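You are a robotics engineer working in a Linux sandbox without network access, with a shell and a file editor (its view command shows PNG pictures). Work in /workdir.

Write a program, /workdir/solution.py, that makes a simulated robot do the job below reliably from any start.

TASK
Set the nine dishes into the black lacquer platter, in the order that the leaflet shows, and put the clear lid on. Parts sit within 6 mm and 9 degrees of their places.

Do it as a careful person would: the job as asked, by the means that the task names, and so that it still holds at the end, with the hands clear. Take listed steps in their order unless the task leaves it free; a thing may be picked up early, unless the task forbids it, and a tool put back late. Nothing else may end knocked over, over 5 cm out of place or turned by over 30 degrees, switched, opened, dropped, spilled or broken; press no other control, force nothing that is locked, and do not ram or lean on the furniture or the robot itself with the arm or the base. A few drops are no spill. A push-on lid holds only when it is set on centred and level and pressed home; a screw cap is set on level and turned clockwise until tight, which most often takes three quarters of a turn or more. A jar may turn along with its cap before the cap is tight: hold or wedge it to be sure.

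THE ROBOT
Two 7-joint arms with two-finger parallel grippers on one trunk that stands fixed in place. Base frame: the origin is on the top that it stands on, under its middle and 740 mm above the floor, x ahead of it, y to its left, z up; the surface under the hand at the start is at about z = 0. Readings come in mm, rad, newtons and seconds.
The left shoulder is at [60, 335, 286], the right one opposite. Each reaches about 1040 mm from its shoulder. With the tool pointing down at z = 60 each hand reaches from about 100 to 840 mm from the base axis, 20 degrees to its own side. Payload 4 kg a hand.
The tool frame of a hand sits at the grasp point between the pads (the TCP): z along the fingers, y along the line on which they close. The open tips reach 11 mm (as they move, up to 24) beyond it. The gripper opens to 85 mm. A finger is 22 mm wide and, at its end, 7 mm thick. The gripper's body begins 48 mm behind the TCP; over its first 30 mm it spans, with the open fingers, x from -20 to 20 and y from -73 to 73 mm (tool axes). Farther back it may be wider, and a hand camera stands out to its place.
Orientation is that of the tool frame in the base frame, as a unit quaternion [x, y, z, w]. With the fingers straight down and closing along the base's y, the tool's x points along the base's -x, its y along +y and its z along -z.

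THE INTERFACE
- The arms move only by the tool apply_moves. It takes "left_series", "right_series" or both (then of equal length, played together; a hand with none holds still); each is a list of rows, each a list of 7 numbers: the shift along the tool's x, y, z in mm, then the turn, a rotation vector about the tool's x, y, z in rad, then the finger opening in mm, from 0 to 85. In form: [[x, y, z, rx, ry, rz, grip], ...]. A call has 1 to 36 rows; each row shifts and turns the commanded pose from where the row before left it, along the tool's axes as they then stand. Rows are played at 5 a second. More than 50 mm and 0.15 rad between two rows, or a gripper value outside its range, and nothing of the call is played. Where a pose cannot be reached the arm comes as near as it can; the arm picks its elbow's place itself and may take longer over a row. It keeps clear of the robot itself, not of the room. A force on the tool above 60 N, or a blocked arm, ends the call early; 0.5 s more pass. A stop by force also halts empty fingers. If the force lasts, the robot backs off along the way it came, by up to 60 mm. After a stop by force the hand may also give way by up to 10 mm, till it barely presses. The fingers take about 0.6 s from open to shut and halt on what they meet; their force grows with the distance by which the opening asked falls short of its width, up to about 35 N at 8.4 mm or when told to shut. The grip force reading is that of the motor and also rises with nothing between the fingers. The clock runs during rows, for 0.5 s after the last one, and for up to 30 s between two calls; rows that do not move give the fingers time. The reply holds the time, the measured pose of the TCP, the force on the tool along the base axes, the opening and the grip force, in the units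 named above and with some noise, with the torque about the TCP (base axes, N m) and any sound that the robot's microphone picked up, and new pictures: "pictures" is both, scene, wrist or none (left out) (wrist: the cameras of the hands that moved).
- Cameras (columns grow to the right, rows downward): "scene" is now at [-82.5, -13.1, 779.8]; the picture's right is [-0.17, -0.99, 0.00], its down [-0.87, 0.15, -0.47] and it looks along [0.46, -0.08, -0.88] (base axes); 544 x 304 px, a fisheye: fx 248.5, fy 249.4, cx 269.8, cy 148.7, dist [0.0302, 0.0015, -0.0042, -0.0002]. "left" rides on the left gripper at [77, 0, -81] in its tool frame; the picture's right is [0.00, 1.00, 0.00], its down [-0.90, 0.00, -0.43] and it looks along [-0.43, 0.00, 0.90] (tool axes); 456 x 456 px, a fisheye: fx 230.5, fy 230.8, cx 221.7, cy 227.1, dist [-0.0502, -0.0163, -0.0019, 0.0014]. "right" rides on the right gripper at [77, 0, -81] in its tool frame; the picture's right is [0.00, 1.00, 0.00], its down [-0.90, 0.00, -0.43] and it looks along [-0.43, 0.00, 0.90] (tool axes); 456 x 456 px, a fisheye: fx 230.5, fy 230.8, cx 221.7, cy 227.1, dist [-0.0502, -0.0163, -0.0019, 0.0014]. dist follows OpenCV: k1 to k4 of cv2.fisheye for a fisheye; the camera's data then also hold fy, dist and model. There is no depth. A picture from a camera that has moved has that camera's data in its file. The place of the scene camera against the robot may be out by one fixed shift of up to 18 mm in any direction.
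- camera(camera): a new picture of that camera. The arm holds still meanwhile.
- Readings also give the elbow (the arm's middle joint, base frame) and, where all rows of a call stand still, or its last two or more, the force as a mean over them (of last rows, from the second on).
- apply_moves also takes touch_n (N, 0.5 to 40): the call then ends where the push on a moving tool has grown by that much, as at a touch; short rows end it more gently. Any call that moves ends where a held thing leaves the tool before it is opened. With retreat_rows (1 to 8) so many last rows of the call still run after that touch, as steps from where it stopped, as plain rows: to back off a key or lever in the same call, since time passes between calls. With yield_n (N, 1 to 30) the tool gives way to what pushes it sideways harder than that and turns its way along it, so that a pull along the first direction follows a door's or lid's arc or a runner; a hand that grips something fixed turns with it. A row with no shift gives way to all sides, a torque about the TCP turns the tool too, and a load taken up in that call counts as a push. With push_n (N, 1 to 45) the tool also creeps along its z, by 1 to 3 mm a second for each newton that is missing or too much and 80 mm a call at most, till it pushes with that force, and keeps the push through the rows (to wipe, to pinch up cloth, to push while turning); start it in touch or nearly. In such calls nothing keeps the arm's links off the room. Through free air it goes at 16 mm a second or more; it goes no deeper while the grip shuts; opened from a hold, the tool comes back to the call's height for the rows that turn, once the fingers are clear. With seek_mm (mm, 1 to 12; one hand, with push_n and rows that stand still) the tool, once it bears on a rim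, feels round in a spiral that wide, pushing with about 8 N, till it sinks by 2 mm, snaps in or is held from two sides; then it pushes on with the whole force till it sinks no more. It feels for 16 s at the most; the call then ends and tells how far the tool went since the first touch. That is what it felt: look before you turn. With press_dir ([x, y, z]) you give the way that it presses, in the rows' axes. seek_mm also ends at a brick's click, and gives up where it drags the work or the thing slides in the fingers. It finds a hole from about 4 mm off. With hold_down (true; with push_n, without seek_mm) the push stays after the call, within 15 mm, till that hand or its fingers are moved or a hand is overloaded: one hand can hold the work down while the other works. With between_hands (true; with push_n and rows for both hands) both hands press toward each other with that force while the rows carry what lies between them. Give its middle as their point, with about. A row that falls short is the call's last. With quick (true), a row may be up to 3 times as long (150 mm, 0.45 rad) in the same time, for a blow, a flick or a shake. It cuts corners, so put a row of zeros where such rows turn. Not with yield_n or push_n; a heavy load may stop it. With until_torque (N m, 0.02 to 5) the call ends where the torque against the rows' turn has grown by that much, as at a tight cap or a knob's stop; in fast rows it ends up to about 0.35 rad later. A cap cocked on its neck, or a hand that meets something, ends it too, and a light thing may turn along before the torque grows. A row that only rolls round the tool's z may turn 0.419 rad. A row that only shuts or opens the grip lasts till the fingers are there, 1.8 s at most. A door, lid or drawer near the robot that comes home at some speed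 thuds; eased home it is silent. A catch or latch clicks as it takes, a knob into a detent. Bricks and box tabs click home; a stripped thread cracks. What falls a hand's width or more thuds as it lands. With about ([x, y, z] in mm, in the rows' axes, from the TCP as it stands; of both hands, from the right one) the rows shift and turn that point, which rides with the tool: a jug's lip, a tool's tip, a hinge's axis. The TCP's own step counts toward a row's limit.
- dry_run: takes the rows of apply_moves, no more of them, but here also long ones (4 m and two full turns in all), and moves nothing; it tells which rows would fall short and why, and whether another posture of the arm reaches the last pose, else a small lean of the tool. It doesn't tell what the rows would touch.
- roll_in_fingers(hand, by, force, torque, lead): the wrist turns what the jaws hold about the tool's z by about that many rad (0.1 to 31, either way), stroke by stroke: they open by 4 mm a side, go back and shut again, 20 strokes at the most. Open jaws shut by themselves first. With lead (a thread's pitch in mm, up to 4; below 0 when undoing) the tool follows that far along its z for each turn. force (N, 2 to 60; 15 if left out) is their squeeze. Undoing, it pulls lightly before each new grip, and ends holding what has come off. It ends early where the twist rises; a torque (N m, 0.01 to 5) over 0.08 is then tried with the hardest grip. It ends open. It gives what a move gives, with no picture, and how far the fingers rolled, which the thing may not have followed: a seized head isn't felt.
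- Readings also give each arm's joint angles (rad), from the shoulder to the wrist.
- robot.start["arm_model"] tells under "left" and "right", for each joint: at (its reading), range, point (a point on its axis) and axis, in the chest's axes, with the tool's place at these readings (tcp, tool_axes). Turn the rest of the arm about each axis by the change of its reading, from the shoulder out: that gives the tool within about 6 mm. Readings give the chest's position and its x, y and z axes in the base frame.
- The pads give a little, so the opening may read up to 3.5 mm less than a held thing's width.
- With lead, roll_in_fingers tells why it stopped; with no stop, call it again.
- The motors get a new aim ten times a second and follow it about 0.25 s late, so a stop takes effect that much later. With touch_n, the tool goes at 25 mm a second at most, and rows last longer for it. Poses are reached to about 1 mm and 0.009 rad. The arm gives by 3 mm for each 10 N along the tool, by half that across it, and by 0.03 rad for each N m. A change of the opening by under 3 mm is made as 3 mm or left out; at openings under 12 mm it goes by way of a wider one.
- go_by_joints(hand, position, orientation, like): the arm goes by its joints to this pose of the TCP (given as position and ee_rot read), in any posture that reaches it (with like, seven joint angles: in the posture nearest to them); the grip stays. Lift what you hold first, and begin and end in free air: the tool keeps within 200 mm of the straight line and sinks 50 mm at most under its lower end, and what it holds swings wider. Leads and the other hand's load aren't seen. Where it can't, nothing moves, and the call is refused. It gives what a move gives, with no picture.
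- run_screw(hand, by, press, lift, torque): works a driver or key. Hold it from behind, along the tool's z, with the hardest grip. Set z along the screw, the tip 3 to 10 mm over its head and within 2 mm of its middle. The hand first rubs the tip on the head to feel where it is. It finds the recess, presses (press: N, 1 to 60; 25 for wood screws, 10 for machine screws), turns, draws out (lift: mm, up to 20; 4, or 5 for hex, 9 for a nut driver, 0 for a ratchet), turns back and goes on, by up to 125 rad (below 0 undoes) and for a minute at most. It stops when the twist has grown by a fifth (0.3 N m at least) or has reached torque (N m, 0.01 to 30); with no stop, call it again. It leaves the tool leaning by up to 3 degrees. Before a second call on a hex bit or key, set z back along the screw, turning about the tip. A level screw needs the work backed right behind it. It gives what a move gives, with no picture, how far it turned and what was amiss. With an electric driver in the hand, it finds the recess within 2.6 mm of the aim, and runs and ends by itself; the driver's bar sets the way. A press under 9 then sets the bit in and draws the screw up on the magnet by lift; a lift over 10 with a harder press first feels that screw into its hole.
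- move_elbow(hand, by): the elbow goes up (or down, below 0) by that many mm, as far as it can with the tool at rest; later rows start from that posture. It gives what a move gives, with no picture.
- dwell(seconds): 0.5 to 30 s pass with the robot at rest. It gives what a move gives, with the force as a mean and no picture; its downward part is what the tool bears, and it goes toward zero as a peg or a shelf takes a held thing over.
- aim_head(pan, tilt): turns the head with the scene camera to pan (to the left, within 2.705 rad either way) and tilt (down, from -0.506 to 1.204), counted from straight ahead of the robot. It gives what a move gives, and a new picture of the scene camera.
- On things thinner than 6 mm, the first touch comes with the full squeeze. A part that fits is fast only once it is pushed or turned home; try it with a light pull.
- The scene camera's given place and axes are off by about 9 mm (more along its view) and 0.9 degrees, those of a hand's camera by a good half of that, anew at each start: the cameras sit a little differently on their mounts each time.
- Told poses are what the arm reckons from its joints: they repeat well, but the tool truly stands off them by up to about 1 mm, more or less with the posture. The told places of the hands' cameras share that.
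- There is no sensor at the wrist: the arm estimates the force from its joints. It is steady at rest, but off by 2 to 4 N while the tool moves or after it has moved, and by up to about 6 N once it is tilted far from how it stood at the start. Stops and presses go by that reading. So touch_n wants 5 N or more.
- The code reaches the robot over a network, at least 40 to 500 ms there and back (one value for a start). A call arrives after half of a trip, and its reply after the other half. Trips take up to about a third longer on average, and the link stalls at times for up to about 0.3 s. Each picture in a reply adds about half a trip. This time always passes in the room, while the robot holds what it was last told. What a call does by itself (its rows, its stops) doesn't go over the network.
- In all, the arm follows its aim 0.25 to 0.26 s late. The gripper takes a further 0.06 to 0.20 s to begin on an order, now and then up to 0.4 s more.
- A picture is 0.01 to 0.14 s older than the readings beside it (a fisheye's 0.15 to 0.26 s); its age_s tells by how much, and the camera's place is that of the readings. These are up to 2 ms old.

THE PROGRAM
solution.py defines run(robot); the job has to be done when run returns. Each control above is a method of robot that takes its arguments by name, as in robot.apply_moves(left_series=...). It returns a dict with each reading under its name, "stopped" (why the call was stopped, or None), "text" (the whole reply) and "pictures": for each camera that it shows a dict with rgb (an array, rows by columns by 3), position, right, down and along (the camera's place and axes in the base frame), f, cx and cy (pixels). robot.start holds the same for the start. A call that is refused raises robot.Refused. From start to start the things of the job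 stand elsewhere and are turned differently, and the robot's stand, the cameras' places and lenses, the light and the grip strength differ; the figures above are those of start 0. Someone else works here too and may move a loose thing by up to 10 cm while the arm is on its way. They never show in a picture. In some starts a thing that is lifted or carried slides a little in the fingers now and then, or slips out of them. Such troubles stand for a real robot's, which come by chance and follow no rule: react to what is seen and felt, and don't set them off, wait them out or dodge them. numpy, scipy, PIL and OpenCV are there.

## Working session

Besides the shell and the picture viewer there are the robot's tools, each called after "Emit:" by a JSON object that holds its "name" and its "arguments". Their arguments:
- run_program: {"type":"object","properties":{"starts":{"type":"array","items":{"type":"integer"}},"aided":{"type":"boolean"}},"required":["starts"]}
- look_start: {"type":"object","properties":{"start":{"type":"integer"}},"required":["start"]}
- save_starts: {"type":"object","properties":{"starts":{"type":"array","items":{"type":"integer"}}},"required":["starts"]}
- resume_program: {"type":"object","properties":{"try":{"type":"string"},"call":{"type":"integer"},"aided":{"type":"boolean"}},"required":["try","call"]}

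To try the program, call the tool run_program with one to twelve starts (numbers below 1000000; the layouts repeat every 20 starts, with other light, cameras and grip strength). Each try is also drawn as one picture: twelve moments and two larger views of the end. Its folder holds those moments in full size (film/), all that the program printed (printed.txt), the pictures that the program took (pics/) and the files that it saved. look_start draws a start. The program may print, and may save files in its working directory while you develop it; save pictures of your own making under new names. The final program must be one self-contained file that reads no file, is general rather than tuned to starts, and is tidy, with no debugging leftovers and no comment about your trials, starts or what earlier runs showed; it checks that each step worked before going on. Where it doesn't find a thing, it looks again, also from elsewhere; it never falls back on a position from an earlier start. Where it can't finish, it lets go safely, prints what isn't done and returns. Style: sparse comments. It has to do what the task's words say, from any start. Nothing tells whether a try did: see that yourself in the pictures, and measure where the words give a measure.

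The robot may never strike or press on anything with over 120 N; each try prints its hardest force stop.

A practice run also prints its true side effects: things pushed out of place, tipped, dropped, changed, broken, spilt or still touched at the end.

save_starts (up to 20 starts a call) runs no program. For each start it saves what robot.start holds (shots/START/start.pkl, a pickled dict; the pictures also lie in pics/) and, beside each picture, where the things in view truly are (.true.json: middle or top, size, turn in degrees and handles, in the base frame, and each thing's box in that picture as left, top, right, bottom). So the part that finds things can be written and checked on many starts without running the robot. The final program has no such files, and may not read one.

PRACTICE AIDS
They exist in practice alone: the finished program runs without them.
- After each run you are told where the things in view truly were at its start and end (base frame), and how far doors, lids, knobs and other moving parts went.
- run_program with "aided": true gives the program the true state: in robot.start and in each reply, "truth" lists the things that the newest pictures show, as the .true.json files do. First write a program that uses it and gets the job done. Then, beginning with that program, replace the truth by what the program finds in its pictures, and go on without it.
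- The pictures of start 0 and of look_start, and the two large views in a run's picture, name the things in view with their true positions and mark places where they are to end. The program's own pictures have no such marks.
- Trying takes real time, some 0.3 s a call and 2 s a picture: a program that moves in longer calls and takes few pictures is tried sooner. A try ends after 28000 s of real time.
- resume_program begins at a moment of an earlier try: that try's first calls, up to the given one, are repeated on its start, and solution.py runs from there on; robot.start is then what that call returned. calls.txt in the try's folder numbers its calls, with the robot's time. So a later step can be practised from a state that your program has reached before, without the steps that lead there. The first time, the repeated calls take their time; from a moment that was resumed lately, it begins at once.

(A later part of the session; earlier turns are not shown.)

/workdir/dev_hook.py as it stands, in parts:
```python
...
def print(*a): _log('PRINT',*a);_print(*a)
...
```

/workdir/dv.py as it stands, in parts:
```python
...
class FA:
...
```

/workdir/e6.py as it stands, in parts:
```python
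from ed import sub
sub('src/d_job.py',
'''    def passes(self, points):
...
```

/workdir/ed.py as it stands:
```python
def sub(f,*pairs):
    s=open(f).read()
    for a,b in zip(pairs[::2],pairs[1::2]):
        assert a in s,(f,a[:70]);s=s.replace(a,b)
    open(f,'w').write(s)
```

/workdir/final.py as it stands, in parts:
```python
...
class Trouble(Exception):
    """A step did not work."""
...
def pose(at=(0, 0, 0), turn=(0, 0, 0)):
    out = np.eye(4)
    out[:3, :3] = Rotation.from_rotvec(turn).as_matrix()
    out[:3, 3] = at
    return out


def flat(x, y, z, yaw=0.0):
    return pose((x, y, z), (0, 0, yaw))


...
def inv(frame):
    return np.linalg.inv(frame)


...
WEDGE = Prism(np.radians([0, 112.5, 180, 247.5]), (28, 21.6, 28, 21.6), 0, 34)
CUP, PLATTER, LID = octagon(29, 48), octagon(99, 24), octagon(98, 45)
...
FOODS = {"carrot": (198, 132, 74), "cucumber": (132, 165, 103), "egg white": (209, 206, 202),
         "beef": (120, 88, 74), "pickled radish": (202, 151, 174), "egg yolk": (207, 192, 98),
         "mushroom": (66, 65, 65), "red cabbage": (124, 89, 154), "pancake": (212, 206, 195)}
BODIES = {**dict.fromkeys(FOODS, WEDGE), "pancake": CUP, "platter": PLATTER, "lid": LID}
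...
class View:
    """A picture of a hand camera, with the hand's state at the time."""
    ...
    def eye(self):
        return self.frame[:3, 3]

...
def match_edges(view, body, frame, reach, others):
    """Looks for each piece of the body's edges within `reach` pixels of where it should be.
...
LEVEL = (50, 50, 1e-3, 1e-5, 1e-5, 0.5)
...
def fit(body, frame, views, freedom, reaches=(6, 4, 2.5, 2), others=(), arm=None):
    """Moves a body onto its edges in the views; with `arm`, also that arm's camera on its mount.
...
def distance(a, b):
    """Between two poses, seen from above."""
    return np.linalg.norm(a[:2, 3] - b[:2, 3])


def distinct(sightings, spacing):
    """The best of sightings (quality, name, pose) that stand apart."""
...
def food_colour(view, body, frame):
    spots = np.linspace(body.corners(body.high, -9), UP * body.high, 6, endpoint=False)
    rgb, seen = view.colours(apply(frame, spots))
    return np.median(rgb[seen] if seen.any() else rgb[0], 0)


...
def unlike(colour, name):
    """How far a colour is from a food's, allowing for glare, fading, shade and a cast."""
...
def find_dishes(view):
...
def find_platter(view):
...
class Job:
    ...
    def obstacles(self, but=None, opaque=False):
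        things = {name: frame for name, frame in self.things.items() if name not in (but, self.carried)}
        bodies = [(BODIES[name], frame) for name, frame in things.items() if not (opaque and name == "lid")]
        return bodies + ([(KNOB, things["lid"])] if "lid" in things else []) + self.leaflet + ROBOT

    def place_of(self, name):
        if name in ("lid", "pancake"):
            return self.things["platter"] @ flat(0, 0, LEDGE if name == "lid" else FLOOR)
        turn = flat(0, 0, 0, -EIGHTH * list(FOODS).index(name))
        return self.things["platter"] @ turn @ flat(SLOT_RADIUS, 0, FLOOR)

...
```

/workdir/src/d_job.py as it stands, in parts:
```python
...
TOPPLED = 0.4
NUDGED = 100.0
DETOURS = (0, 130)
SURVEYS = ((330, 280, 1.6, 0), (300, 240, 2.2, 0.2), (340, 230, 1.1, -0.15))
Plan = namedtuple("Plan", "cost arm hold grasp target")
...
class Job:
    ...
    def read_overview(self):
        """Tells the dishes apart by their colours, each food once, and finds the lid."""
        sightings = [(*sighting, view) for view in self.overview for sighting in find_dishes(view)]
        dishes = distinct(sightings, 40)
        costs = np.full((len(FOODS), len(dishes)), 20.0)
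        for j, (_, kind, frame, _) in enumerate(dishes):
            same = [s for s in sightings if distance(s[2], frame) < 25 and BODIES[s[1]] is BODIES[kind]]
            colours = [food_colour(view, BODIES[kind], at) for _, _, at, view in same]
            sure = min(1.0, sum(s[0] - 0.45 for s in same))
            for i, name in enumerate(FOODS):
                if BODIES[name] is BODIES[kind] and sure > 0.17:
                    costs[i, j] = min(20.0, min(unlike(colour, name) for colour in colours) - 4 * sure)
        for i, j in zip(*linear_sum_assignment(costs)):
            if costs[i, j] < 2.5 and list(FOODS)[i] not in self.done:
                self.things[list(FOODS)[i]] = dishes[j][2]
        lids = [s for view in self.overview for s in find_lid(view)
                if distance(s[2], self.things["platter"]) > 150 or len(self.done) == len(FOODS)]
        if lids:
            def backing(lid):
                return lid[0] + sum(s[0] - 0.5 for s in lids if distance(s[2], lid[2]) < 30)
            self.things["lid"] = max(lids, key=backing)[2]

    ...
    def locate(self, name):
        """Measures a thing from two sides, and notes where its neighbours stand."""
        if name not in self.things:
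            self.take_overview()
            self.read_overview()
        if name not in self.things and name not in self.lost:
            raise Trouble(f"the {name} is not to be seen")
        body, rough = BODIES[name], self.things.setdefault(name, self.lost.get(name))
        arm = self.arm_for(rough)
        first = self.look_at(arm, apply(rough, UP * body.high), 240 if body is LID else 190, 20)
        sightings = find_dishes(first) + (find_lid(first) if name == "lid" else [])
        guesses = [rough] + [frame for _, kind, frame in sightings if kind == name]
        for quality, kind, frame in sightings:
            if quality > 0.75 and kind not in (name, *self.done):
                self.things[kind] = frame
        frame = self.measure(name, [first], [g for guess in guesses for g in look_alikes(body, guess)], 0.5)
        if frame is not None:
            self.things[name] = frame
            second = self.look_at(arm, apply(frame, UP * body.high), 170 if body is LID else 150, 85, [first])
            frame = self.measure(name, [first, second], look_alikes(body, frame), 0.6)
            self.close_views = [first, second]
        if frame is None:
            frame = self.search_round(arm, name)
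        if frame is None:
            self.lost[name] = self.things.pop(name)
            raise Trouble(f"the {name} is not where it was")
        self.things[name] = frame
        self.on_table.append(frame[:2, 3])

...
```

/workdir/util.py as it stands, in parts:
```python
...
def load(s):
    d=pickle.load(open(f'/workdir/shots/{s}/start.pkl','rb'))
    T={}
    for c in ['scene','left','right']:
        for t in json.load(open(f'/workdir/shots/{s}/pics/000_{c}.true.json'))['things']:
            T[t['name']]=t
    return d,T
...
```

View /workdir/v/x119.png

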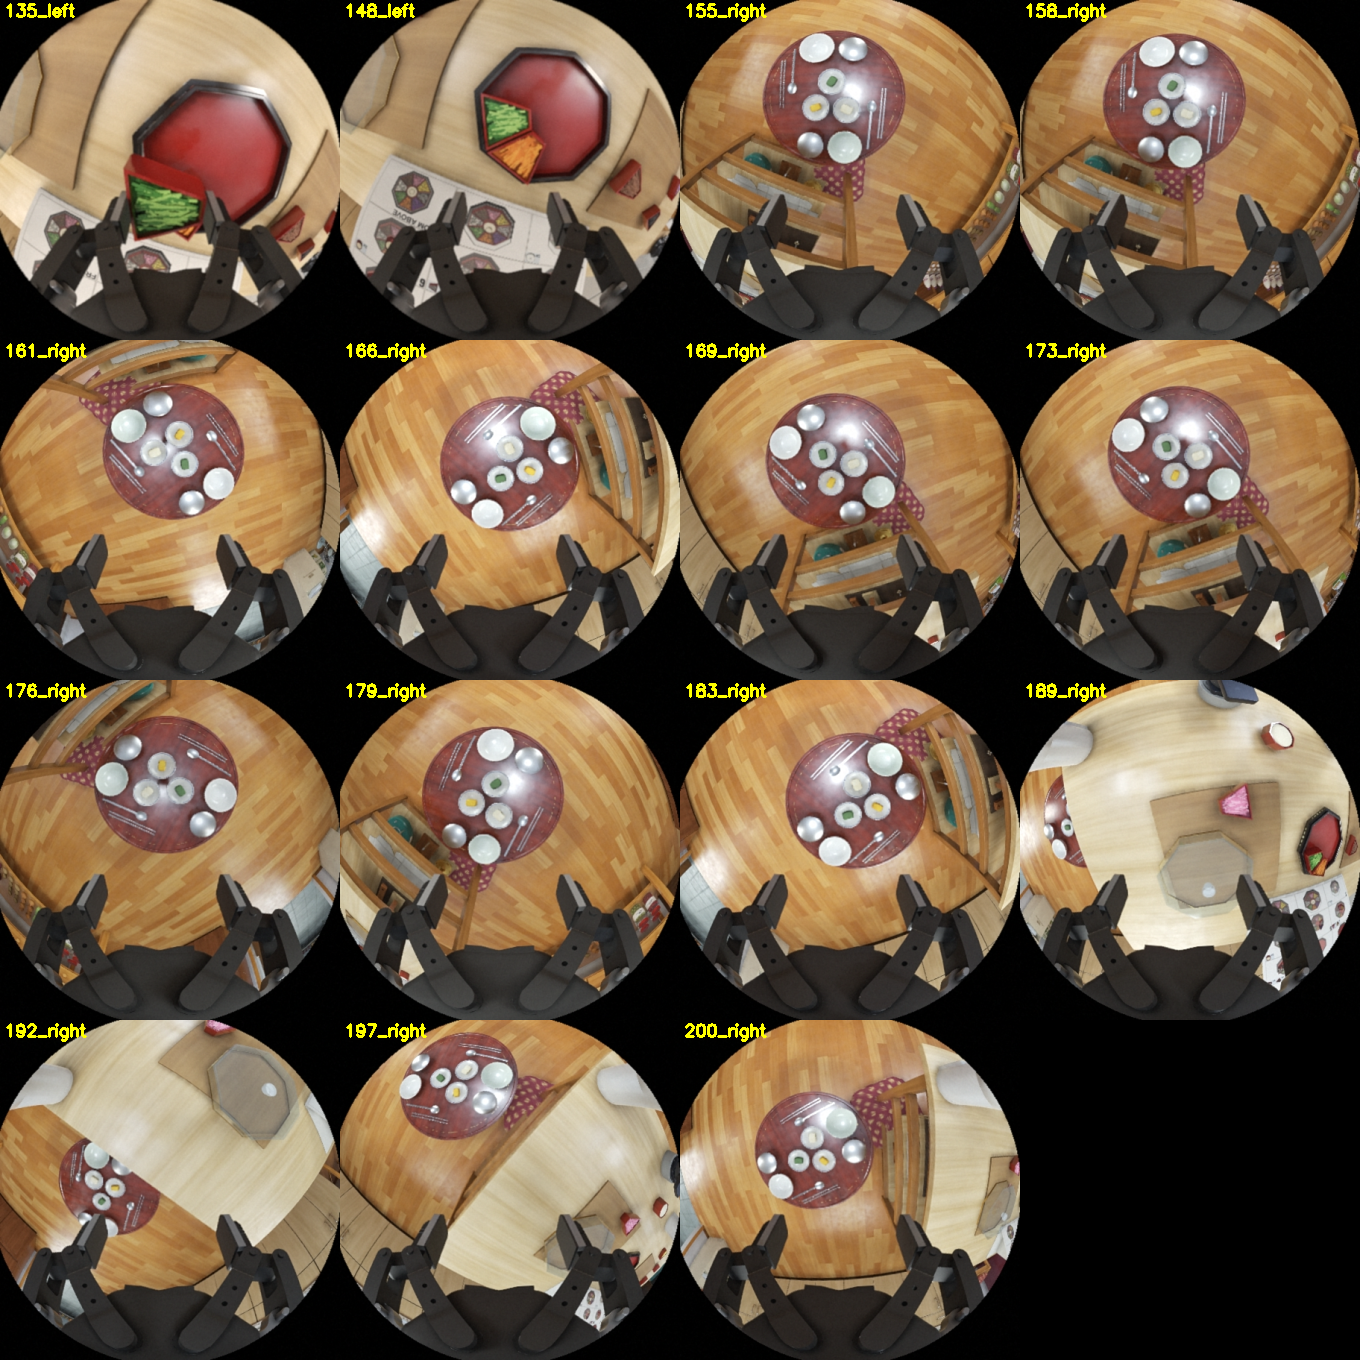

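```bash
cd /workdir; sed -n 60,447p src/b_vision.py
```

```text
         (box(-80, 70, -27, 27, 90, 112), flat(0, 0, 0)), *((octagon(52, 400), flat(60, y, 0)) for y in (330, -330))]

# The leaflet's order: clockwise from the far side, then the middle.
FOODS = {"carrot": (198, 132, 74), "cucumber": (132, 165, 103), "egg white": (209, 206, 202),
         "beef": (120, 88, 74), "pickled radish": (202, 151, 174), "egg yolk": (207, 192, 98),
         "mushroom": (66, 65, 65), "red cabbage": (124, 89, 154), "pancake": (212, 206, 195)}
BODIES = {**dict.fromkeys(FOODS, WEDGE), "pancake": CUP, "platter": PLATTER, "lid": LID}


def fingertip(opening):
    """How far the finger tips reach beyond the TCP."""
    return np.interp(opening, (0, 26, 56, 66, 85), (24.3, 24.3, 20, 17.6, 11))


def gripper(opening):
    half, tip = opening / 2, fingertip(opening)
    parts = [box(-22, 22, -45, 45, -110, -50)]
    for y in (1, -1):
        parts += [box(-11, 11, *sorted((y * half, y * (half + 7.5))), tip - 38, tip),
                  box(-11, 11, *sorted((y * half, y * (half + 13))), tip - 38, tip - 26),
                  box(-19, 19, *sorted((y * (half - 2), y * (half + 31))), -80, tip - 38)]
    return parts


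@lru_cache
def hand_skin(opening):
    """Points on the gripper, its camera and the wrist, in the tool frame."""
    rest = [box(-42, 42, -42, 42, -300, -75), box(42, 100, -22, 22, -115, -68)]
    return np.vstack([part.skin(6) for part in gripper(opening)] + [part.skin(20) for part in rest])


def clearance(points, obstacles):
    return min([body.gap(apply(inv(frame), points)).min() for body, frame in obstacles] + [200.0])


# ---------------------------------------------------------------- pictures

def redness(rgb):
    return rgb[..., 0] - rgb[..., 1] - abs(rgb[..., 1] - rgb[..., 2])


def chroma(rgb):
    return rgb.max(-1) - rgb.min(-1)


def warmth(rgb):
    return 150 * np.log((rgb[..., 0] + 15) / (rgb[..., 2] + 15))


class View:
    """A picture of a hand camera, with the hand's state at the time."""

    def __init__(self, picture, arm):
        self.arm, self.tool = arm, arm.now
        axes = np.array([picture[name] for name in ("right", "down", "along")]).T
        self.told = pose(picture["position"], Rotation.from_matrix(axes).as_rotvec())
        self.focus = np.array([picture["f"], picture["fy"]])
        self.middle = np.array([picture["cx"], picture["cy"]])
        self.dist = picture["dist"]
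        rgb = picture["rgb"].astype(np.float32)
        rows, columns = np.indices(rgb.shape[:2])
        self.lit = np.hypot(columns - self.middle[0], rows - self.middle[1]) < 0.98 * picture["f"]
        self.rgb = rgb * np.float32(170 / np.percentile(rgb[self.lit][:, 1], 75))
        self.blockers = [(part, self.tool) for part in gripper(arm.width)]

    @property
    def frame(self):
        return self.told @ self.arm.mount

    @property
    def eye(self):
        return self.frame[:3, 3]

    def project(self, points, frame=None):
        local = apply(inv(self.frame if frame is None else frame), points)
        off = np.hypot(local[..., 0], local[..., 1]) + 1e-9
        angle = np.arctan2(off, local[..., 2]).clip(max=1.5)
        bent = angle * np.polyval([*self.dist[::-1], 1], angle ** 2)
        return self.middle + self.focus * local[..., :2] * (bent / off)[..., None]

    def sample(self, pixels):
        """Colours at pixels, and whether these lie in the picture."""
        grid = pixels.reshape(len(pixels), -1, 2).astype(np.float32)
        rgb = cv2.remap(self.rgb, grid, None, cv2.INTER_CUBIC).clip(min=0)
        inside = cv2.remap(self.lit.astype(np.uint8), grid, None, cv2.INTER_NEAREST)
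        return rgb.reshape(*pixels.shape[:-1], 3), inside.reshape(pixels.shape[:-1]) > 0

    def hidden(self, points, others=()):
        hidden = np.zeros(points.shape[:-1], bool)
        for body, frame in [*self.blockers, *others]:
            back = inv(frame)
            hidden |= body.hides(apply(back, self.eye), apply(back, points), 1.5)
        return hidden

    def colours(self, points, others=()):
        rgb, inside = self.sample(self.project(points))
        return rgb, inside & ~self.hidden(points, others)

    def from_above(self, z, step, slant=1.15):
        """The plane at height z as a map: its points, their colours, and which of them are seen."""
        half = slant * (self.eye[2] - z)
        ticks = np.arange(-half, half, step)
        x, y = np.meshgrid(ticks, ticks)
        points = np.stack([x + self.eye[0], y + self.eye[1], np.full_like(x, z)], -1)
        rgb, seen = self.colours(points)
        return points, rgb, seen & (np.hypot(x, y) < half)


# ---------------------------------------------------------------- fitting outlines to pictures

def step_up(*features):
    """An edge across which one of some features of the colour rises outward."""
    return lambda rgb: 8 * gaussian_filter1d([f(rgb) for f in features], 1.6, order=1, mode="nearest").max(0)


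RIM_INSIDE = step_up(lambda rgb: 0.7 * redness(rgb), lambda rgb: 0.5 * (redness(rgb) + rgb[..., 0]))
RIM_OUTSIDE = step_up(lambda rgb: 0.7 * (2 * rgb[..., 1] - rgb[..., 0] - rgb[..., 2]))
ONTO_WOOD = step_up(lambda rgb: 1.5 * (rgb[..., :2].min(-1) - rgb[..., 2]))
OUT_OF_GLASS = step_up(lambda rgb: 3 * warmth(rgb))


def dish_edges(body, eye):
    for k, normal in enumerate(body.normals):
        yield *body.side(k, body.high, -WALL), normal, RIM_INSIDE
        if normal @ eye < body.reach[k]:
            yield *body.side(k, body.high, 0.4), normal, RIM_OUTSIDE


def platter_edges(body, eye):
    for k, normal in enumerate(body.normals):
        out = normal @ eye
        reach, z = max(((92, 24), (98.7, LEDGE), (98.7, 4.5)), key=lambda p: (p[0] - out) / (eye[2] - p[1]))
        yield *body.side(k, z, reach - 99), normal, ONTO_WOOD


def lid_edges(body, eye):
    for k, normal in enumerate(body.normals):
        yield *body.side(k, body.high if normal @ eye < body.reach[k] else 0), normal, OUT_OF_GLASS


EDGES = {WEDGE: dish_edges, CUP: dish_edges, PLATTER: platter_edges, LID: lid_edges}


def match_edges(view, body, frame, reach, others):
    """Looks for each piece of the body's edges within `reach` pixels of where it should be.

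    Gives the pieces' middles on the body, the pixels found, the edges' normals and their strengths.
    """
    lines, outward, kinds = [], [], []
    for start, end, normal, kind in EDGES[body](body, apply(inv(frame), view.eye)):
        count = max(2, round(np.linalg.norm(end - start) / 19))
        lines += list(np.linspace(start, end, 9 * count + 4)[2:-2].reshape(count, 9, 3))
        outward += [normal] * count
        kinds += [kind] * count
    lines, outward = np.array(lines), np.array(outward)
    points = apply(frame, lines)
    pixels = view.project(points)
    normals = unit(pixels[:, -1] - pixels[:, 0])[:, ::-1] * (1, -1)
    beyond = view.project(apply(frame, lines[:, 4] + outward)) - pixels[:, 4]
    normals *= np.sign((beyond * normals).sum(-1))[:, None]
    offsets = np.arange(-reach - 2, reach + 2.01, 0.5)
    rgb, inside = view.sample(pixels[:, :, None] + offsets[:, None] * normals[:, None, None])
    seen = inside.all(-1) & ~view.hidden(points, others)
    found = []
    for i in np.flatnonzero(seen.sum(1) >= 6):
        response = kinds[i](rgb[i, seen[i]].mean(0))
        peak = np.zeros(len(response), bool)
        peak[4:-4] = ((response > np.roll(response, 1)) & (response >= np.roll(response, -1)))[4:-4]
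        best = np.argmax(peak * response * (1 - 0.4 * (offsets / (reach + 2)) ** 2))
        shift = strength = 0.0
        if peak[best]:
            before, strength, after = response[best - 1:best + 2]
            shift = offsets[best] + 0.25 * (before - after) / (before - 2 * strength + after)
        found.append([*lines[i, 4], *(pixels[i, 4] + shift * normals[i]), *normals[i], strength])
    found = np.array(found).reshape(-1, 8)
    return found[:, :3], found[:, 3:5], found[:, 5:7], found[:, 7]


# How freely a fit may shift and turn a body about the middle of its top, or a camera on its mount.
FIXED = (1e-3,) * 3 + (1e-5,) * 3
SETTLED = (4, 4, 0.1, 1e-5, 1e-5, 0.05)
SLID = (3, 3, 4, 1e-5, 1e-5, 0.05)
TIPPED = (3, 3, 4, 0.1, 0.1, 0.05)
LEVEL = (50, 50, 1e-3, 1e-5, 1e-5, 0.5)
UPRIGHT = (50, 50, 10, 1e-5, 1e-5, 0.5)
STANDING = (50, 50, 3, 0.05, 0.05, 0.5)
FREE = (50, 50, 10, 0.2, 0.2, 0.5)
MOUNT = (6, 6, 8, 0.012, 0.012, 0.012)
NUDGE = np.array([0.05] * 3 + [5e-4] * 3)


def fit(body, frame, views, freedom, reaches=(6, 4, 2.5, 2), others=(), arm=None):
    """Moves a body onto its edges in the views; with `arm`, also that arm's camera on its mount.

    Gives the pose and the share of the body's visible edges that were found there.
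    """
    spread = np.array([*freedom, *(MOUNT if arm else ())], float)
    change = np.zeros(len(spread))
    pivot = pose(UP * body.high)
    mount = arm.mount if arm else None

    def placed(values):
        return frame @ pivot @ pose(values[:3], values[3:6]) @ inv(pivot)

    def misses(values):
        at, out = placed(values), []
        for view, (middles, pixels, normals, _) in zip(views, matches):
            camera = view.told @ mount @ pose(values[6:9], values[9:]) if view.arm is arm else None
            out.append(((view.project(apply(at, middles), camera) - pixels) * normals).sum(-1))
        return np.concatenate(out)

    for reach in reaches:
        matches = [match_edges(view, body, placed(change), reach, others) for view in views]
        strength = np.concatenate([match[3] for match in matches])
        if len(strength) < 5:
            return frame, 0.0
        miss = misses(change)
        slopes = np.stack([(misses(change + nudge) - miss) / nudge.sum()
                           for nudge in np.diag(np.resize(NUDGE, len(change)))], 1) * spread
        move = np.zeros(len(change))
        for scale in (reach, reach / 2, reach / 4, reach / 4):
            weight = np.clip((strength - 6) / 20, 0, 1) / (1 + ((miss + slopes @ move) / scale) ** 2) ** 2
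            weighted = slopes.T * weight / (0.2 * reach) ** 2
            move = -np.linalg.solve(weighted @ slopes + np.eye(len(move)), weighted @ miss + change / spread)
        change = change + move * spread
        if arm:
            arm.mount = mount @ pose(change[6:9], change[9:])
    return placed(change), float(np.mean((strength > 10) / (1 + (misses(change) / 0.9) ** 4)))


def best_fit(body, guesses, views, freedom, others=(), reach=10):
    """The best of fits that look close to each guess, and farther off, where a neighbour's rim may mislead."""
    return max((fit(body, guess, views, freedom, reaches, others) for guess in guesses
                for reaches in ((4, 3, 2, 2), (reach, 0.7 * reach, 0.5 * reach, 3, 2, 2))), key=lambda f: f[1])


def fit_tilt(body, frame, views, others):
    """Most things stand level; a tilt is believed where it fits the views clearly better."""
    top = apply(frame, UP * body.high)
    level = best_fit(body, [flat(*top - UP * body.high, yaw_of(frame))], views, UPRIGHT, others, 7)
    tilted = best_fit(body, [frame, level[0]], views, FREE, others, 8)
    return tilted if tilted[1] > level[1] + 0.08 else level


# ---------------------------------------------------------------- finding things

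def band(body, yaw, inner, outer, step):
    """Weights that average a map over a band along the body's outline."""
    size = int((np.linalg.norm(body.corners(0, outer), axis=1).max()) / step) + 2
    x, y = np.meshgrid(*[np.arange(-size, size + 1) * step] * 2)
    gap = (np.stack([x, y, 0 * x], -1) @ apply(flat(0, 0, 0, yaw), body.normals).T - body.reach).max(-1)
    weights = np.clip(np.minimum(gap - inner, outer - gap) / step + 0.5, 0, 1)
    return (weights / weights.sum()).astype(np.float32)


def search(view, body, z, step, feature, bands, score, least, most):
    """Level poses, best first, where the feature's means over the bands give a high score."""
    points, rgb, seen = view.from_above(z, step)
    seen = seen.astype(np.float32)
    values = feature(rgb).astype(np.float32) * seen
    yaws = np.arange(0, 2 * PI, PI / 15) if body is WEDGE else np.arange(0, EIGHTH, EIGHTH / 6)
    scores = []
    for yaw in yaws:
        kernels = [band(body, yaw, *limits, step) for limits in bands]
        shares = [cv2.filter2D(seen, -1, k, borderType=cv2.BORDER_CONSTANT) for k in kernels]
        means = [cv2.filter2D(values, -1, k, borderType=cv2.BORDER_CONSTANT) / np.maximum(share, 0.1)
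                 for k, share in zip(kernels, shares)]
        scores.append(score(*means) * np.clip((np.min(shares, 0) - 0.45) / 0.4, 0, 1))
    scores = np.array(scores)
    near = int(1.2 * body.reach[0] / step)
    peaks = (scores == maximum_filter(scores, (7, near, near), mode="wrap")) & (scores > least)
    best = np.argwhere(peaks)[np.argsort(-scores[peaks])[:most]]
    return [flat(*points[i, j, :2], z - body.high, yaws[k]) for k, i, j in best]


def distance(a, b):
    """Between two poses, seen from above."""
    return np.linalg.norm(a[:2, 3] - b[:2, 3])


def distinct(sightings, spacing):
    """The best of sightings (quality, name, pose) that stand apart."""
    kept = []
    for sighting in sorted(sightings, key=lambda s: -s[0]):
        if all(distance(sighting[2], other[2]) > spacing for other in kept):
            kept.append(sighting)
    return kept


def food_colour(view, body, frame):
    spots = np.linspace(body.corners(body.high, -9), UP * body.high, 6, endpoint=False)
    rgb, seen = view.colours(apply(frame, spots))
    return np.median(rgb[seen] if seen.any() else rgb[0], 0)


def tone(colour):
    """Brightness and two hue ratios, as logarithms."""
    red, green, blue = np.log(np.add(colour, 15.0))
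    return np.array([green, red - green, green - blue])


def unlike(colour, name):
    """How far a colour is from a food's, allowing for glare, fading, shade and a cast."""
    known, white = tone(FOODS[name]), tone((235, 235, 235))
    glare, fading = 0.18 * (white - known), known * (0, 0.1, 0.1)
    shade = 0.044 + 0.05 * (white - known)[0]
    spread = np.outer(glare, glare) + np.outer(fading, fading) + np.diag([shade, 0.035, 0.035]) ** 2
    off = tone(colour) - known
    return np.sqrt(off @ np.linalg.solve(spread, off))


def food_in(view, body, frame):
    colour = food_colour(view, body, frame)
    return min((unlike(colour, name), name) for name in FOODS if BODIES[name] is body)


def may_hold(view, frame, name):
    """Whether what lies in a dish at that pose can be the named food."""
    return unlike(food_colour(view, BODIES[name], frame), name) < min(5.5, food_in(view, BODIES[name], frame)[0] + 1.5)


def find_dishes(view):
    sightings = []
    for body, most in ((WEDGE, 45), (CUP, 5)):
        for guess in search(view, body, body.high + 4, 2.0, lambda rgb: redness(rgb).clip(-5, 60),
                            [(-14, -6), (-3, 0.5), (5, 12)],
                            lambda food, rim, out: rim - 0.5 * food - 0.7 * out, 9, most):
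            frame, support = fit(body, guess, [view], STANDING, (6, 4, 2.5, 2))
            off, name = food_in(view, body, frame)
            if 0.4 < support < 0.85 and off < 4.5:
                tilted, better = fit(body, frame, [view], FREE, (5, 3, 2, 2))
                if better - 0.15 > support and tilt_of(tilted) < 0.4:
                    frame, support = tilted, better - 0.15
            if support > 0.5 and off < 4.5 and -12 < frame[2, 3] < 25:
                sightings.append((support - 0.04 * off, name, frame))
    return distinct(sightings, 36)


def find_platter(view):
    fits = [fit(PLATTER, guess, [view], STANDING, (8, 5, 3, 2))
            for guess in search(view, PLATTER, 22, 3.0, lambda rgb: chroma(rgb).clip(max=50),
                                [(-40, -16), (-10, -2), (5, 20)],
                                lambda floor, rim, out: np.minimum(floor, out) - rim, 7, 3)]
    return [(support, "platter", frame) for frame, support in fits
            if support > 0.65 and rim_colour(view, frame).max() < 110]


def rim_colour(view, frame):
    rgb, seen = view.colours(apply(frame, PLATTER.corners(21, -6)[None]))
    return np.median(rgb[seen] if seen.any() else rgb[0], 0)


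def knob_contrast(view, frame):
    """How much paler than its surroundings the place of the lid's knob is."""
    rgb, seen = view.colours(apply(frame, [KNOB.corners(KNOB.high, grow) for grow in (-7, 16)]))
    return np.median(warmth(rgb[1]) - warmth(rgb[0])) if seen[0].all() else 0.0


def find_lid(view):
    def paler(rgb):
        return (warmth(rgb) - cv2.GaussianBlur(warmth(rgb), (0, 0), 4)).clip(-4, 4)

    sightings = []
    for guess in search(view, LID, 47, 3.0, paler, [(-9, -1), (1, 9)], lambda glass, out: out - glass, 2, 8):
        frame, support = fit(LID, guess, [view], STANDING, (8, 5, 3, 2))
        if support > 0.55 and knob_contrast(view, frame) > 8:
            sightings.append((support, "lid", frame))
    return distinct(sightings, 100)


def find_leaflet(views, platter):
    """The leaflet as an obstacle: a ramp that rises from the near edge of a wide white area behind the platter."""
    x, y = np.meshgrid(platter[0, 3] + np.arange(50, 450, 5.0), platter[1, 3] + np.arange(-450, 450, 5.0))
    white, looks = np.zeros(x.shape), np.zeros(x.shape)
    for view in views:
        rgb, seen = view.colours(np.stack([x, y, 0 * x], -1))
        wood = np.median(warmth(view.rgb[:250][view.lit[:250]]))
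        white += seen & (warmth(rgb) < 0.5 * wood) & (rgb.max(-1) > 50)
        looks += seen
    half = LEAFLET_WIDTH // 10
    kernel = np.full((2 * half + 17, 17), -1.0)
    kernel[8:-8, 8:] = 1
    score = cv2.filter2D((white - 0.5 * looks) / (looks + 0.5), -1, kernel, borderType=cv2.BORDER_CONSTANT)
    at = np.unravel_index(score.argmax(), score.shape)
    if score[at] < 0.1 * kernel.size:
        return []
    ramp = Prism(np.radians([0, 148, 270]), (200, 0, 0), -LEAFLET_WIDTH / 2 - 10, LEAFLET_WIDTH / 2 + 10)
    return [(ramp, pose((x[at] - 6, y[at], 0), (PI / 2, 0, 0)))]
```

```bash
cd /workdir; cat runs/028_start119/pics/012_left.json | tr -d ' \n' | cut -c1-500; echo; cat > ldp.py <<'E'
from t11 import *
import json
def loadpics(d):
    V=[];A={s:FA(s) for s in('left','right')}
    cam=pose((77,0,-81));cam[:3,:3]=np.array([[0,1,0],[-.903,0,-.43],[-.43,0,.903]]).T
    for f in sorted(glob.glob(f'runs/{d}/pics/*.png')):
        n,side=f.split('/')[-1][:-4].split('_')
        if side=='scene' or n=='000': continue
        p=json.load(open(f[:-3]+'json'));p['rgb']=cv2.imread(f)[...,::-1].copy();a=A[side]
        t=pose(p['position']);t[:3,:3]=np.array([p[k] for k in('right','down','along')]).T
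        a.now=t@inv(cam);a.width=85.;v=View(p,a);v.n=int(n);V.append(v)
    return V
E
cat > t24.py <<'E'
from ldp import *
V=loadpics('028_start119');T=flat(224,696,0)
hi=[v for v in V if v.tool[2,3]>222 and v.n<400]
for v in hi:
    S=find_dishes(v);w=[(round(s[0],2),s[1][:7],*s[2][:3,3].round().astype(int).tolist(),round(unlike(food_colour(v,WEDGE,s[2]),'egg white'),1)) for s in S if s[1]=='egg white' or distance(s[2],T)<40 or s[2][1,3]<-280]
    if w or distance(v.frame,T)<350: print(v.n,v.arm.side[0],v.eye.round().astype(int).tolist(),w)
E
python t24.py | cut -c1-220
```

```text
{"position":[171.7,15.0,364.4],"right":[-0.5144,0.8576,0.0018],"down":[0.7745,0.4636,0.4304],"along":[0.3683,0.2228,-0.9027],"f":230.5,"cx":221.7,"cy":227.1,"fy":230.8,"dist":[-0.0502,-0.0163,-0.0019,0.0014],"model":"fisheye","age_s":0.18}

20 l [383, 424, 362] []
23 l [218, 628, 363] [(np.float64(0.54), 'egg whi', 227, 698, 4, np.float64(1.3))]
42 r [219, -629, 362] [(np.float64(0.59), 'egg whi', 251, -775, 2, np.float64(1.8))]
189 r [192, -105, 324] [(np.float64(0.4), 'beef', 309, -382, 9, np.float64(20.9))]
192 r [312, -257, 323] [(np.float64(0.43), 'egg whi', 276, -433, 4, np.float64(3.1)), (np.float64(0.33), 'beef', 379, -478, 4, np.float64(21.9))]
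197 r [292, -454, 323] [(np.float64(0.45), 'pancake', 348, -631, 3, np.float64(1.4)), (np.float64(0.4), 'mushroo', 304, -655, 4, np.float64(5.9))]
200 r [134, -584, 323] [(np.float64(0.41), 'egg whi', 208, -736, 10, np.float64(1.3))]
214 l [291, 455, 322] []
218 l [132, 583, 322] [(np.float64(0.61), 'egg whi', 224, 697, 3, np.float64(1.8))]
264 r [442, -362, 311] [(np.float64(0.41), 'pancake', 346, -439, 6, np.float64(2.4))]
267 r [303, -625, 312] [(np.float64(0.56), 'egg whi', 303, -761, 4, np.float64(1.5)), (np.float64(0.41), 'egg whi', 311, -697, 4, np.float64(2.3))]
283 l [303, 626, 311] [(np.float64(0.62), 'egg whi', 226, 693, -2, np.float64(1.2))]
325 r [358, -176, 362] [(np.float64(0.37), 'beef', 342, -388, 4, np.float64(5.3))]
328 r [383, -424, 362] [(np.float64(0.35), 'beef', 442, -596, 4, np.float64(19.6))]
331 r [220, -628, 363] [(np.float64(0.57), 'egg whi', 251, -775, 3, np.float64(1.9))]
344 l [384, 425, 362] []
347 l [218, 628, 362] [(np.float64(0.51), 'egg whi', 227, 698, 4, np.float64(1.3))]
386 r [192, -105, 320] [(np.float64(0.46), 'beef', 311, -380, 4, np.float64(20.8))]
389 r [312, -257, 320] [(np.float64(0.38), 'egg whi', 368, -504, 4, np.float64(3.6))]
393 r [291, -454, 320] [(np.float64(0.47), 'mushroo', 295, -654, 5, np.float64(5.2))]
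```

```bash
cd /workdir; cat > t25.py <<'E'
from ldp import *
import sys
out={}
for d in sys.argv[2:]:
    V=loadpics(d)[:8];S=[(*s,i) for i,v in enumerate(V) for s in find_dishes(v)]
    P=max((s for v in V for s in find_platter(v)),key=lambda s:s[0])[2]
    G=[]
    for q,k,f,_ in distinct(S,40):
        same=[s for s in S if distance(s[2],f)<25 and BODIES[s[1]] is BODIES[k]]
        G.append((round(float(sum(s[0]-.45 for s in same)),2),k[:7],*f[:2,3].round().astype(int).tolist(),'d%d'%distance(f,P),len(same)))
    print(d[-3:],'strong',sum(g[0]>.3 for g in G),'far',max(int(g[4][1:]) for g in G if g[0]>.3),'weak',[g for g in G if 0<g[0]<=.3],flush=True)
E
(OMP_NUM_THREADS=1 python t25.py x $(ls runs | grep ^023) > /tmp/a.txt &  OMP_NUM_THREADS=1 python t25.py x $(ls runs | grep ^028) > /tmp/b.txt; wait); cat /tmp/a.txt /tmp/b.txt | tr -d "'" | cut -c1-200; grep camera runs/028_start112/calls.txt | sed -n 19,80p | cut -d' ' -f1 | tr '\n' ' '; ls runs/028_start112/pics/*.png | sed 's/.*\///; s/.png//; s/_left/l/; s/_right/r/' | tr '\n' ' '
```

```text
100 strong 8 far 490 weak [(0.07, pickled, 232, -272, d201, 4)]
101 strong 8 far 461 weak [(0.3, egg yol, 288, 335, d281, 2), (0.08, beef, 241, 431, d379, 2)]
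102 strong 9 far 446 weak [(0.01, beef, 205, 380, d431, 1)]
103 strong 9 far 448 weak []
104 strong 9 far 442 weak []
105 strong 9 far 421 weak []
106 strong 7 far 441 weak [(0.29, cucumbe, 241, -661, d426, 1), (0.26, egg yol, 120, -18, d301, 2), (0.03, egg whi, 228, -884, d648, 1)]
107 strong 9 far 432 weak []
108 strong 8 far 409 weak [(0.28, cucumbe, 243, -431, d456, 2)]
109 strong 9 far 488 weak []
110 strong 9 far 564 weak []
111 strong 9 far 467 weak []
112 strong 8 far 445 weak [(0.26, egg yol, 230, 205, d234, 4)]
113 strong 9 far 437 weak [(0.02, beef, 312, 164, d158, 1)]
114 strong 9 far 511 weak [(0.11, egg whi, 245, -778, d1070, 1), (0.07, beef, 133, 504, d335, 1)]
115 strong 8 far 489 weak [(0.16, pickled, 124, -138, d281, 2)]
116 strong 9 far 471 weak []
117 strong 8 far 472 weak [(0.21, mushroo, 516, 602, d410, 1), (0.07, egg whi, 255, -785, d1051, 1)]
118 strong 9 far 493 weak []
119 strong 7 far 433 weak [(0.14, egg whi, 251, -775, d1048, 1), (0.21, egg yol, 148, 570, d381, 2), (0.09, egg whi, 227, 698, d458, 1)]
73 76 80 86 98 104 107 112 119 131 138 141 148 154 166 169 172 176 182 194 197 200 207 213 225 228 231 238 244 256 262 265 269 276 288 291 294 298 305 317 324 327 334 340 350 356 359 362 365 368 371 374 378 384 395 000l 000r 000_scene 014l 018l 022l 025l 033r 037r 041r 044r 050r 053r 057r 060r 064r 074l 077l 081l 084l 087l 091l 095l 099l 106l 119l 126r 129r 135r 144r 157r 165l 168l 176r 183r 196r 199r 202r 207r 213r 226r 229r 233r 240l 247l 260l 263l 266l 274r 280r 293r 299l 303l 307l 314l 327l 330l 333l 337l 345l 357l 365r 368r 376l 382l 392l 399r 402r 405r 408r 411r 414r 418r 422r 428r 440r 
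```

```bash
cd /workdir; python - <<'E'
from ed import sub
sub('src/d_job.py','''            for i, name in enumerate(FOODS):
                if BODIES[name] is BODIES[kind] and sure > 0.17:
                    costs[i, j] = min(20.0, min(unlike(colour, name) for colour in colours) - 4 * sure)
''','''            remote = max(0.0, distance(frame, self.things["platter"]) - WORK_RADIUS) / 100
            for i, name in enumerate(FOODS):
                if BODIES[name] is BODIES[kind] and sure > (0.17 if self.surveys == 1 else 0):
                    in_vain = sum(distance(frame, searched) < 100 for searched in self.lost.get(name, []))
                    doubt = remote + 1.5 * in_vain - 4 * sure
                    costs[i, j] = min(20.0, min(unlike(colour, name) for colour in colours) + doubt)
''','''NUDGED = 100.0
''','''NUDGED = 100.0
WORK_RADIUS = 650.0
''','''        if name not in self.things and name not in self.lost:
            raise Trouble(f"the {name} is not to be seen")
        body, rough = BODIES[name], self.things.setdefault(name, self.lost.get(name))
''','''        if name not in self.things:
            if name not in self.lost:
                raise Trouble(f"the {name} is not to be seen")
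            self.things[name] = self.lost[name][0]
        body, rough = BODIES[name], self.things[name]
''','''            self.lost[name] = self.things.pop(name)
            raise Trouble(f"the {name} is not where it was")
        self.things[name] = frame
''','''            self.lost.setdefault(name, []).append(self.things.pop(name))
            raise Trouble(f"the {name} is not where it was")
        self.things[name] = frame
        self.lost.pop(name, None)
''')
E
grep -n "lost" src/*.py dev_hook.py | cut -c1-140; python - <<'E'
import cv2,glob,numpy as np
fs=sorted(glob.glob('runs/028_start112/pics/*_left.png')+glob.glob('runs/028_start112/pics/*_right.png'))
sel=[f for f in fs if 382<=int(f.split('/')[-1][:3])][:12]
ims=[]
for f in sel:
    im=cv2.resize(cv2.imread(f),(340,340),interpolation=cv2.INTER_AREA);cv2.putText(im,f.split('/')[-1][:-4],(4,16),0,.55,(0,255,255),2);ims.append(im)
while len(ims)%4: ims.append(ims[0]*0)
cv2.imwrite('v/x112.png',np.vstack([np.hstack(ims[i:i+4]) for i in range(0,len(ims),4)]))
E
```

```text
src/d_job.py:72:        self.things, self.lost, self.done, self.leaflet = {}, {}, [], []
src/d_job.py:253:                    in_vain = sum(distance(frame, searched) < 100 for searched in self.lost.get(name, []))
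src/d_job.py:321:            if name not in self.lost:
src/d_job.py:323:            self.things[name] = self.lost[name][0]
src/d_job.py:341:            self.lost.setdefault(name, []).append(self.things.pop(name))
src/d_job.py:344:        self.lost.pop(name, None)
src/d_job.py:617:        """After a trouble: sets down what is still held, or notes where it was lost."""
src/d_job.py:622:                lost = arm.now @ self.held
src/d_job.py:624:                self.things[name] = flat(*lost[:2, 3], 4, yaw_of(lost))
src/d_job.py:625:                self.unchecked |= distance(lost, self.things["platter"]) < 250
```

View /workdir/v/x112.png

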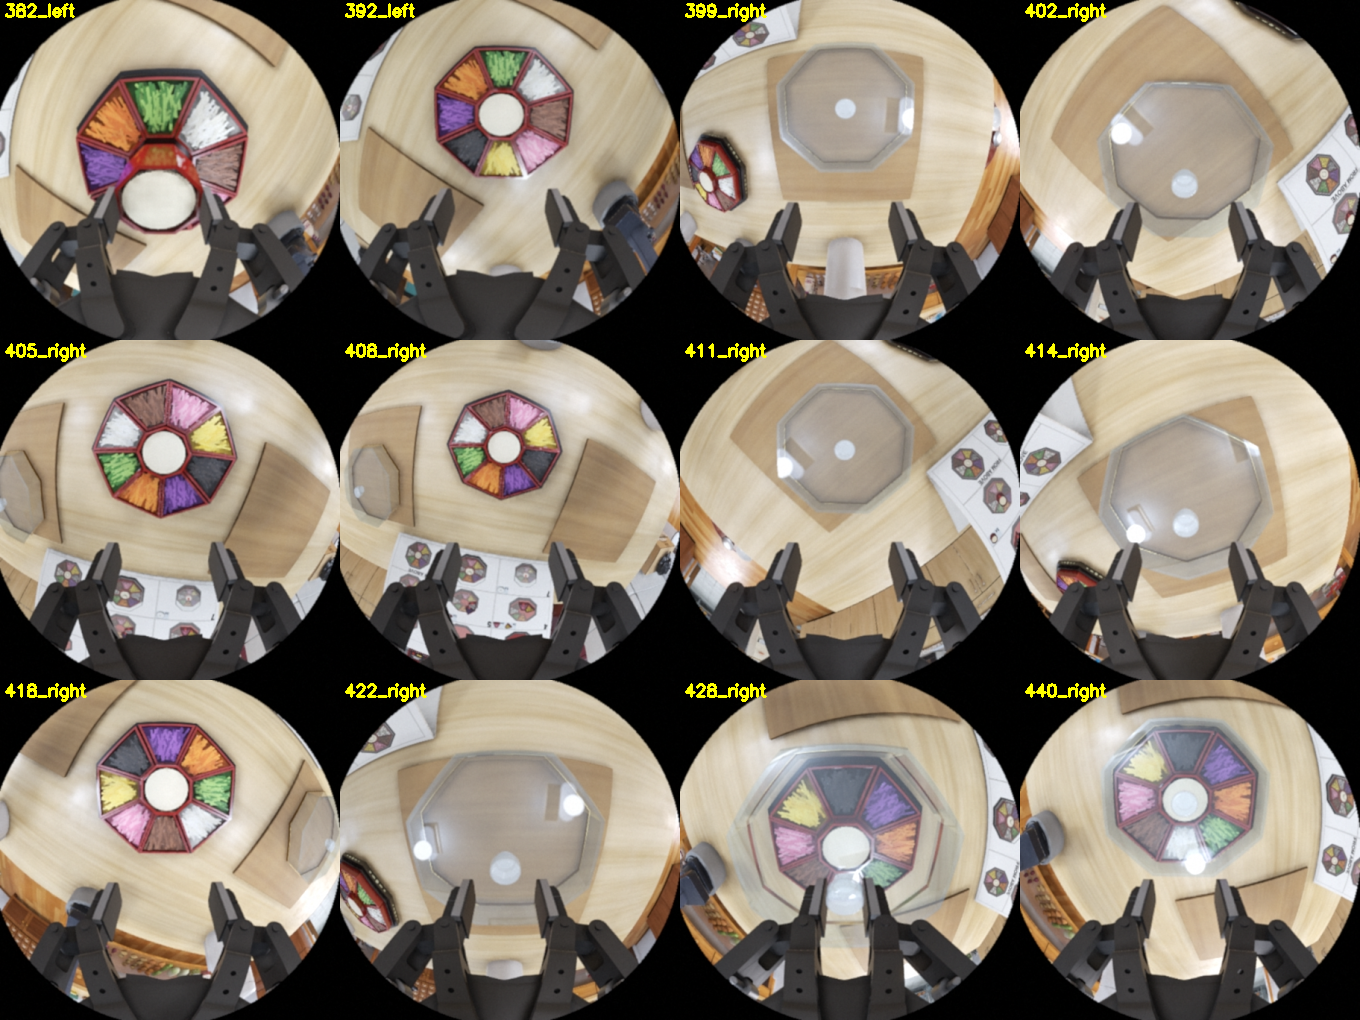

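```bash
cd /workdir; cat > t26.py <<'E'
from ldp import *
P={110:(366,-39,10),111:(310,-159,3),112:(285,-16,-14),113:(332,1,2),114:(392,283,-14),115:(349,25,-5),116:(258,-59,15),117:(288,261,-6),118:(262,-1,-18),119:(382,263,-18)}
for s,(x,y,a) in P.items():
    V=loadpics(f'028_start{s}');j=Job(FR);j.things['platter']=flat(x,y,0,np.radians(a))
    for n in FOODS: j.things[n]=j.place_of(n)
    o=j.obstacles('platter',opaque=True);row=[]
    for v in V[-11:]:
        d=distance(v.frame,j.things['platter'])
        if d<130 and v.eye[2]>205:
            f,su=fit(PLATTER,j.things['platter'],[v],LEVEL,(8,5,3,2,2),o);m=len(match_edges(v,PLATTER,f,2,o)[3])
            row.append(f"#{v.n} z{v.eye[2]:.0f} d{d:.0f} sup{su:.2f} n{m} off{distance(f,j.things['platter']):.1f} find{len(find_platter(v))}")
    print(s,' | '.join(row))
E
python t26.py
```

```text
110 #485 z248 d30 sup0.76 n16 off4.3 find0 | #498 z260 d18 sup0.89 n16 off3.4 find0 | #501 z232 d76 sup0.77 n16 off2.9 find1 | #521 z226 d79 sup0.64 n16 off5.8 find0 | #532 z253 d32 sup0.72 n16 off6.0 find0
111 #488 z248 d29 sup1.00 n12 off3.8 find0 | #498 z260 d22 sup1.00 n16 off5.4 find0 | #509 z226 d78 sup1.00 n12 off3.9 find0 | #520 z253 d31 sup0.90 n16 off6.3 find0
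112 #392 z249 d30 sup0.77 n16 off5.3 find0 | #405 z260 d22 sup0.69 n16 off2.7 find0 | #408 z330 d21 sup0.69 n20 off3.0 find0 | #418 z259 d19 sup0.59 n16 off3.3 find0 | #428 z225 d78 sup0.73 n12 off2.4 find0 | #440 z252 d30 sup0.51 n16 off4.2 find0
113 #379 z247 d29 sup0.97 n16 off12.8 find0 | #388 z261 d20 sup0.99 n16 off13.5 find0 | #399 z226 d77 sup0.80 n16 off11.9 find0 | #410 z253 d31 sup0.43 n16 off1.9 find0
114 #417 z248 d30 sup0.58 n16 off2.2 find0 | #427 z260 d20 sup0.64 n16 off3.7 find0 | #437 z226 d76 sup0.67 n16 off2.6 find1 | #449 z253 d29 sup0.94 n16 off3.3 find0
115 #480 z248 d31 sup0.71 n13 off2.4 find0 | #492 z261 d20 sup0.25 n16 off2.3 find0 | #503 z226 d77 sup0.91 n12 off3.9 find0 | #514 z252 d31 sup0.94 n13 off3.1 find0
116 #413 z247 d30 sup0.74 n16 off10.8 find0 | #426 z261 d19 sup0.78 n16 off7.9 find0 | #429 z234 d67 sup0.54 n16 off7.0 find0 | #449 z226 d78 sup0.57 n16 off9.9 find0 | #460 z252 d33 sup0.39 n13 off5.7 find0
117 #432 z247 d30 sup1.00 n16 off4.4 find0 | #441 z260 d20 sup0.98 n16 off3.3 find0 | #469 z225 d78 sup0.98 n16 off3.2 find1 | #481 z252 d31 sup0.94 n14 off4.4 find1
118 #463 z248 d31 sup0.76 n16 off7.1 find0 | #476 z260 d20 sup0.99 n17 off1.5 find0 | #479 z236 d46 sup1.00 n16 off1.5 find0 | #499 z226 d76 sup1.00 n12 off0.9 find1 | #510 z251 d31 sup0.92 n12 off2.6 find0
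119 #638 z247 d31 sup0.59 n12 off2.5 find0 | #647 z260 d21 sup0.50 n16 off2.8 find0 | #657 z225 d79 sup0.52 n16 off4.2 find0 | #668 z253 d31 sup0.56 n13 off3.3 find0
```

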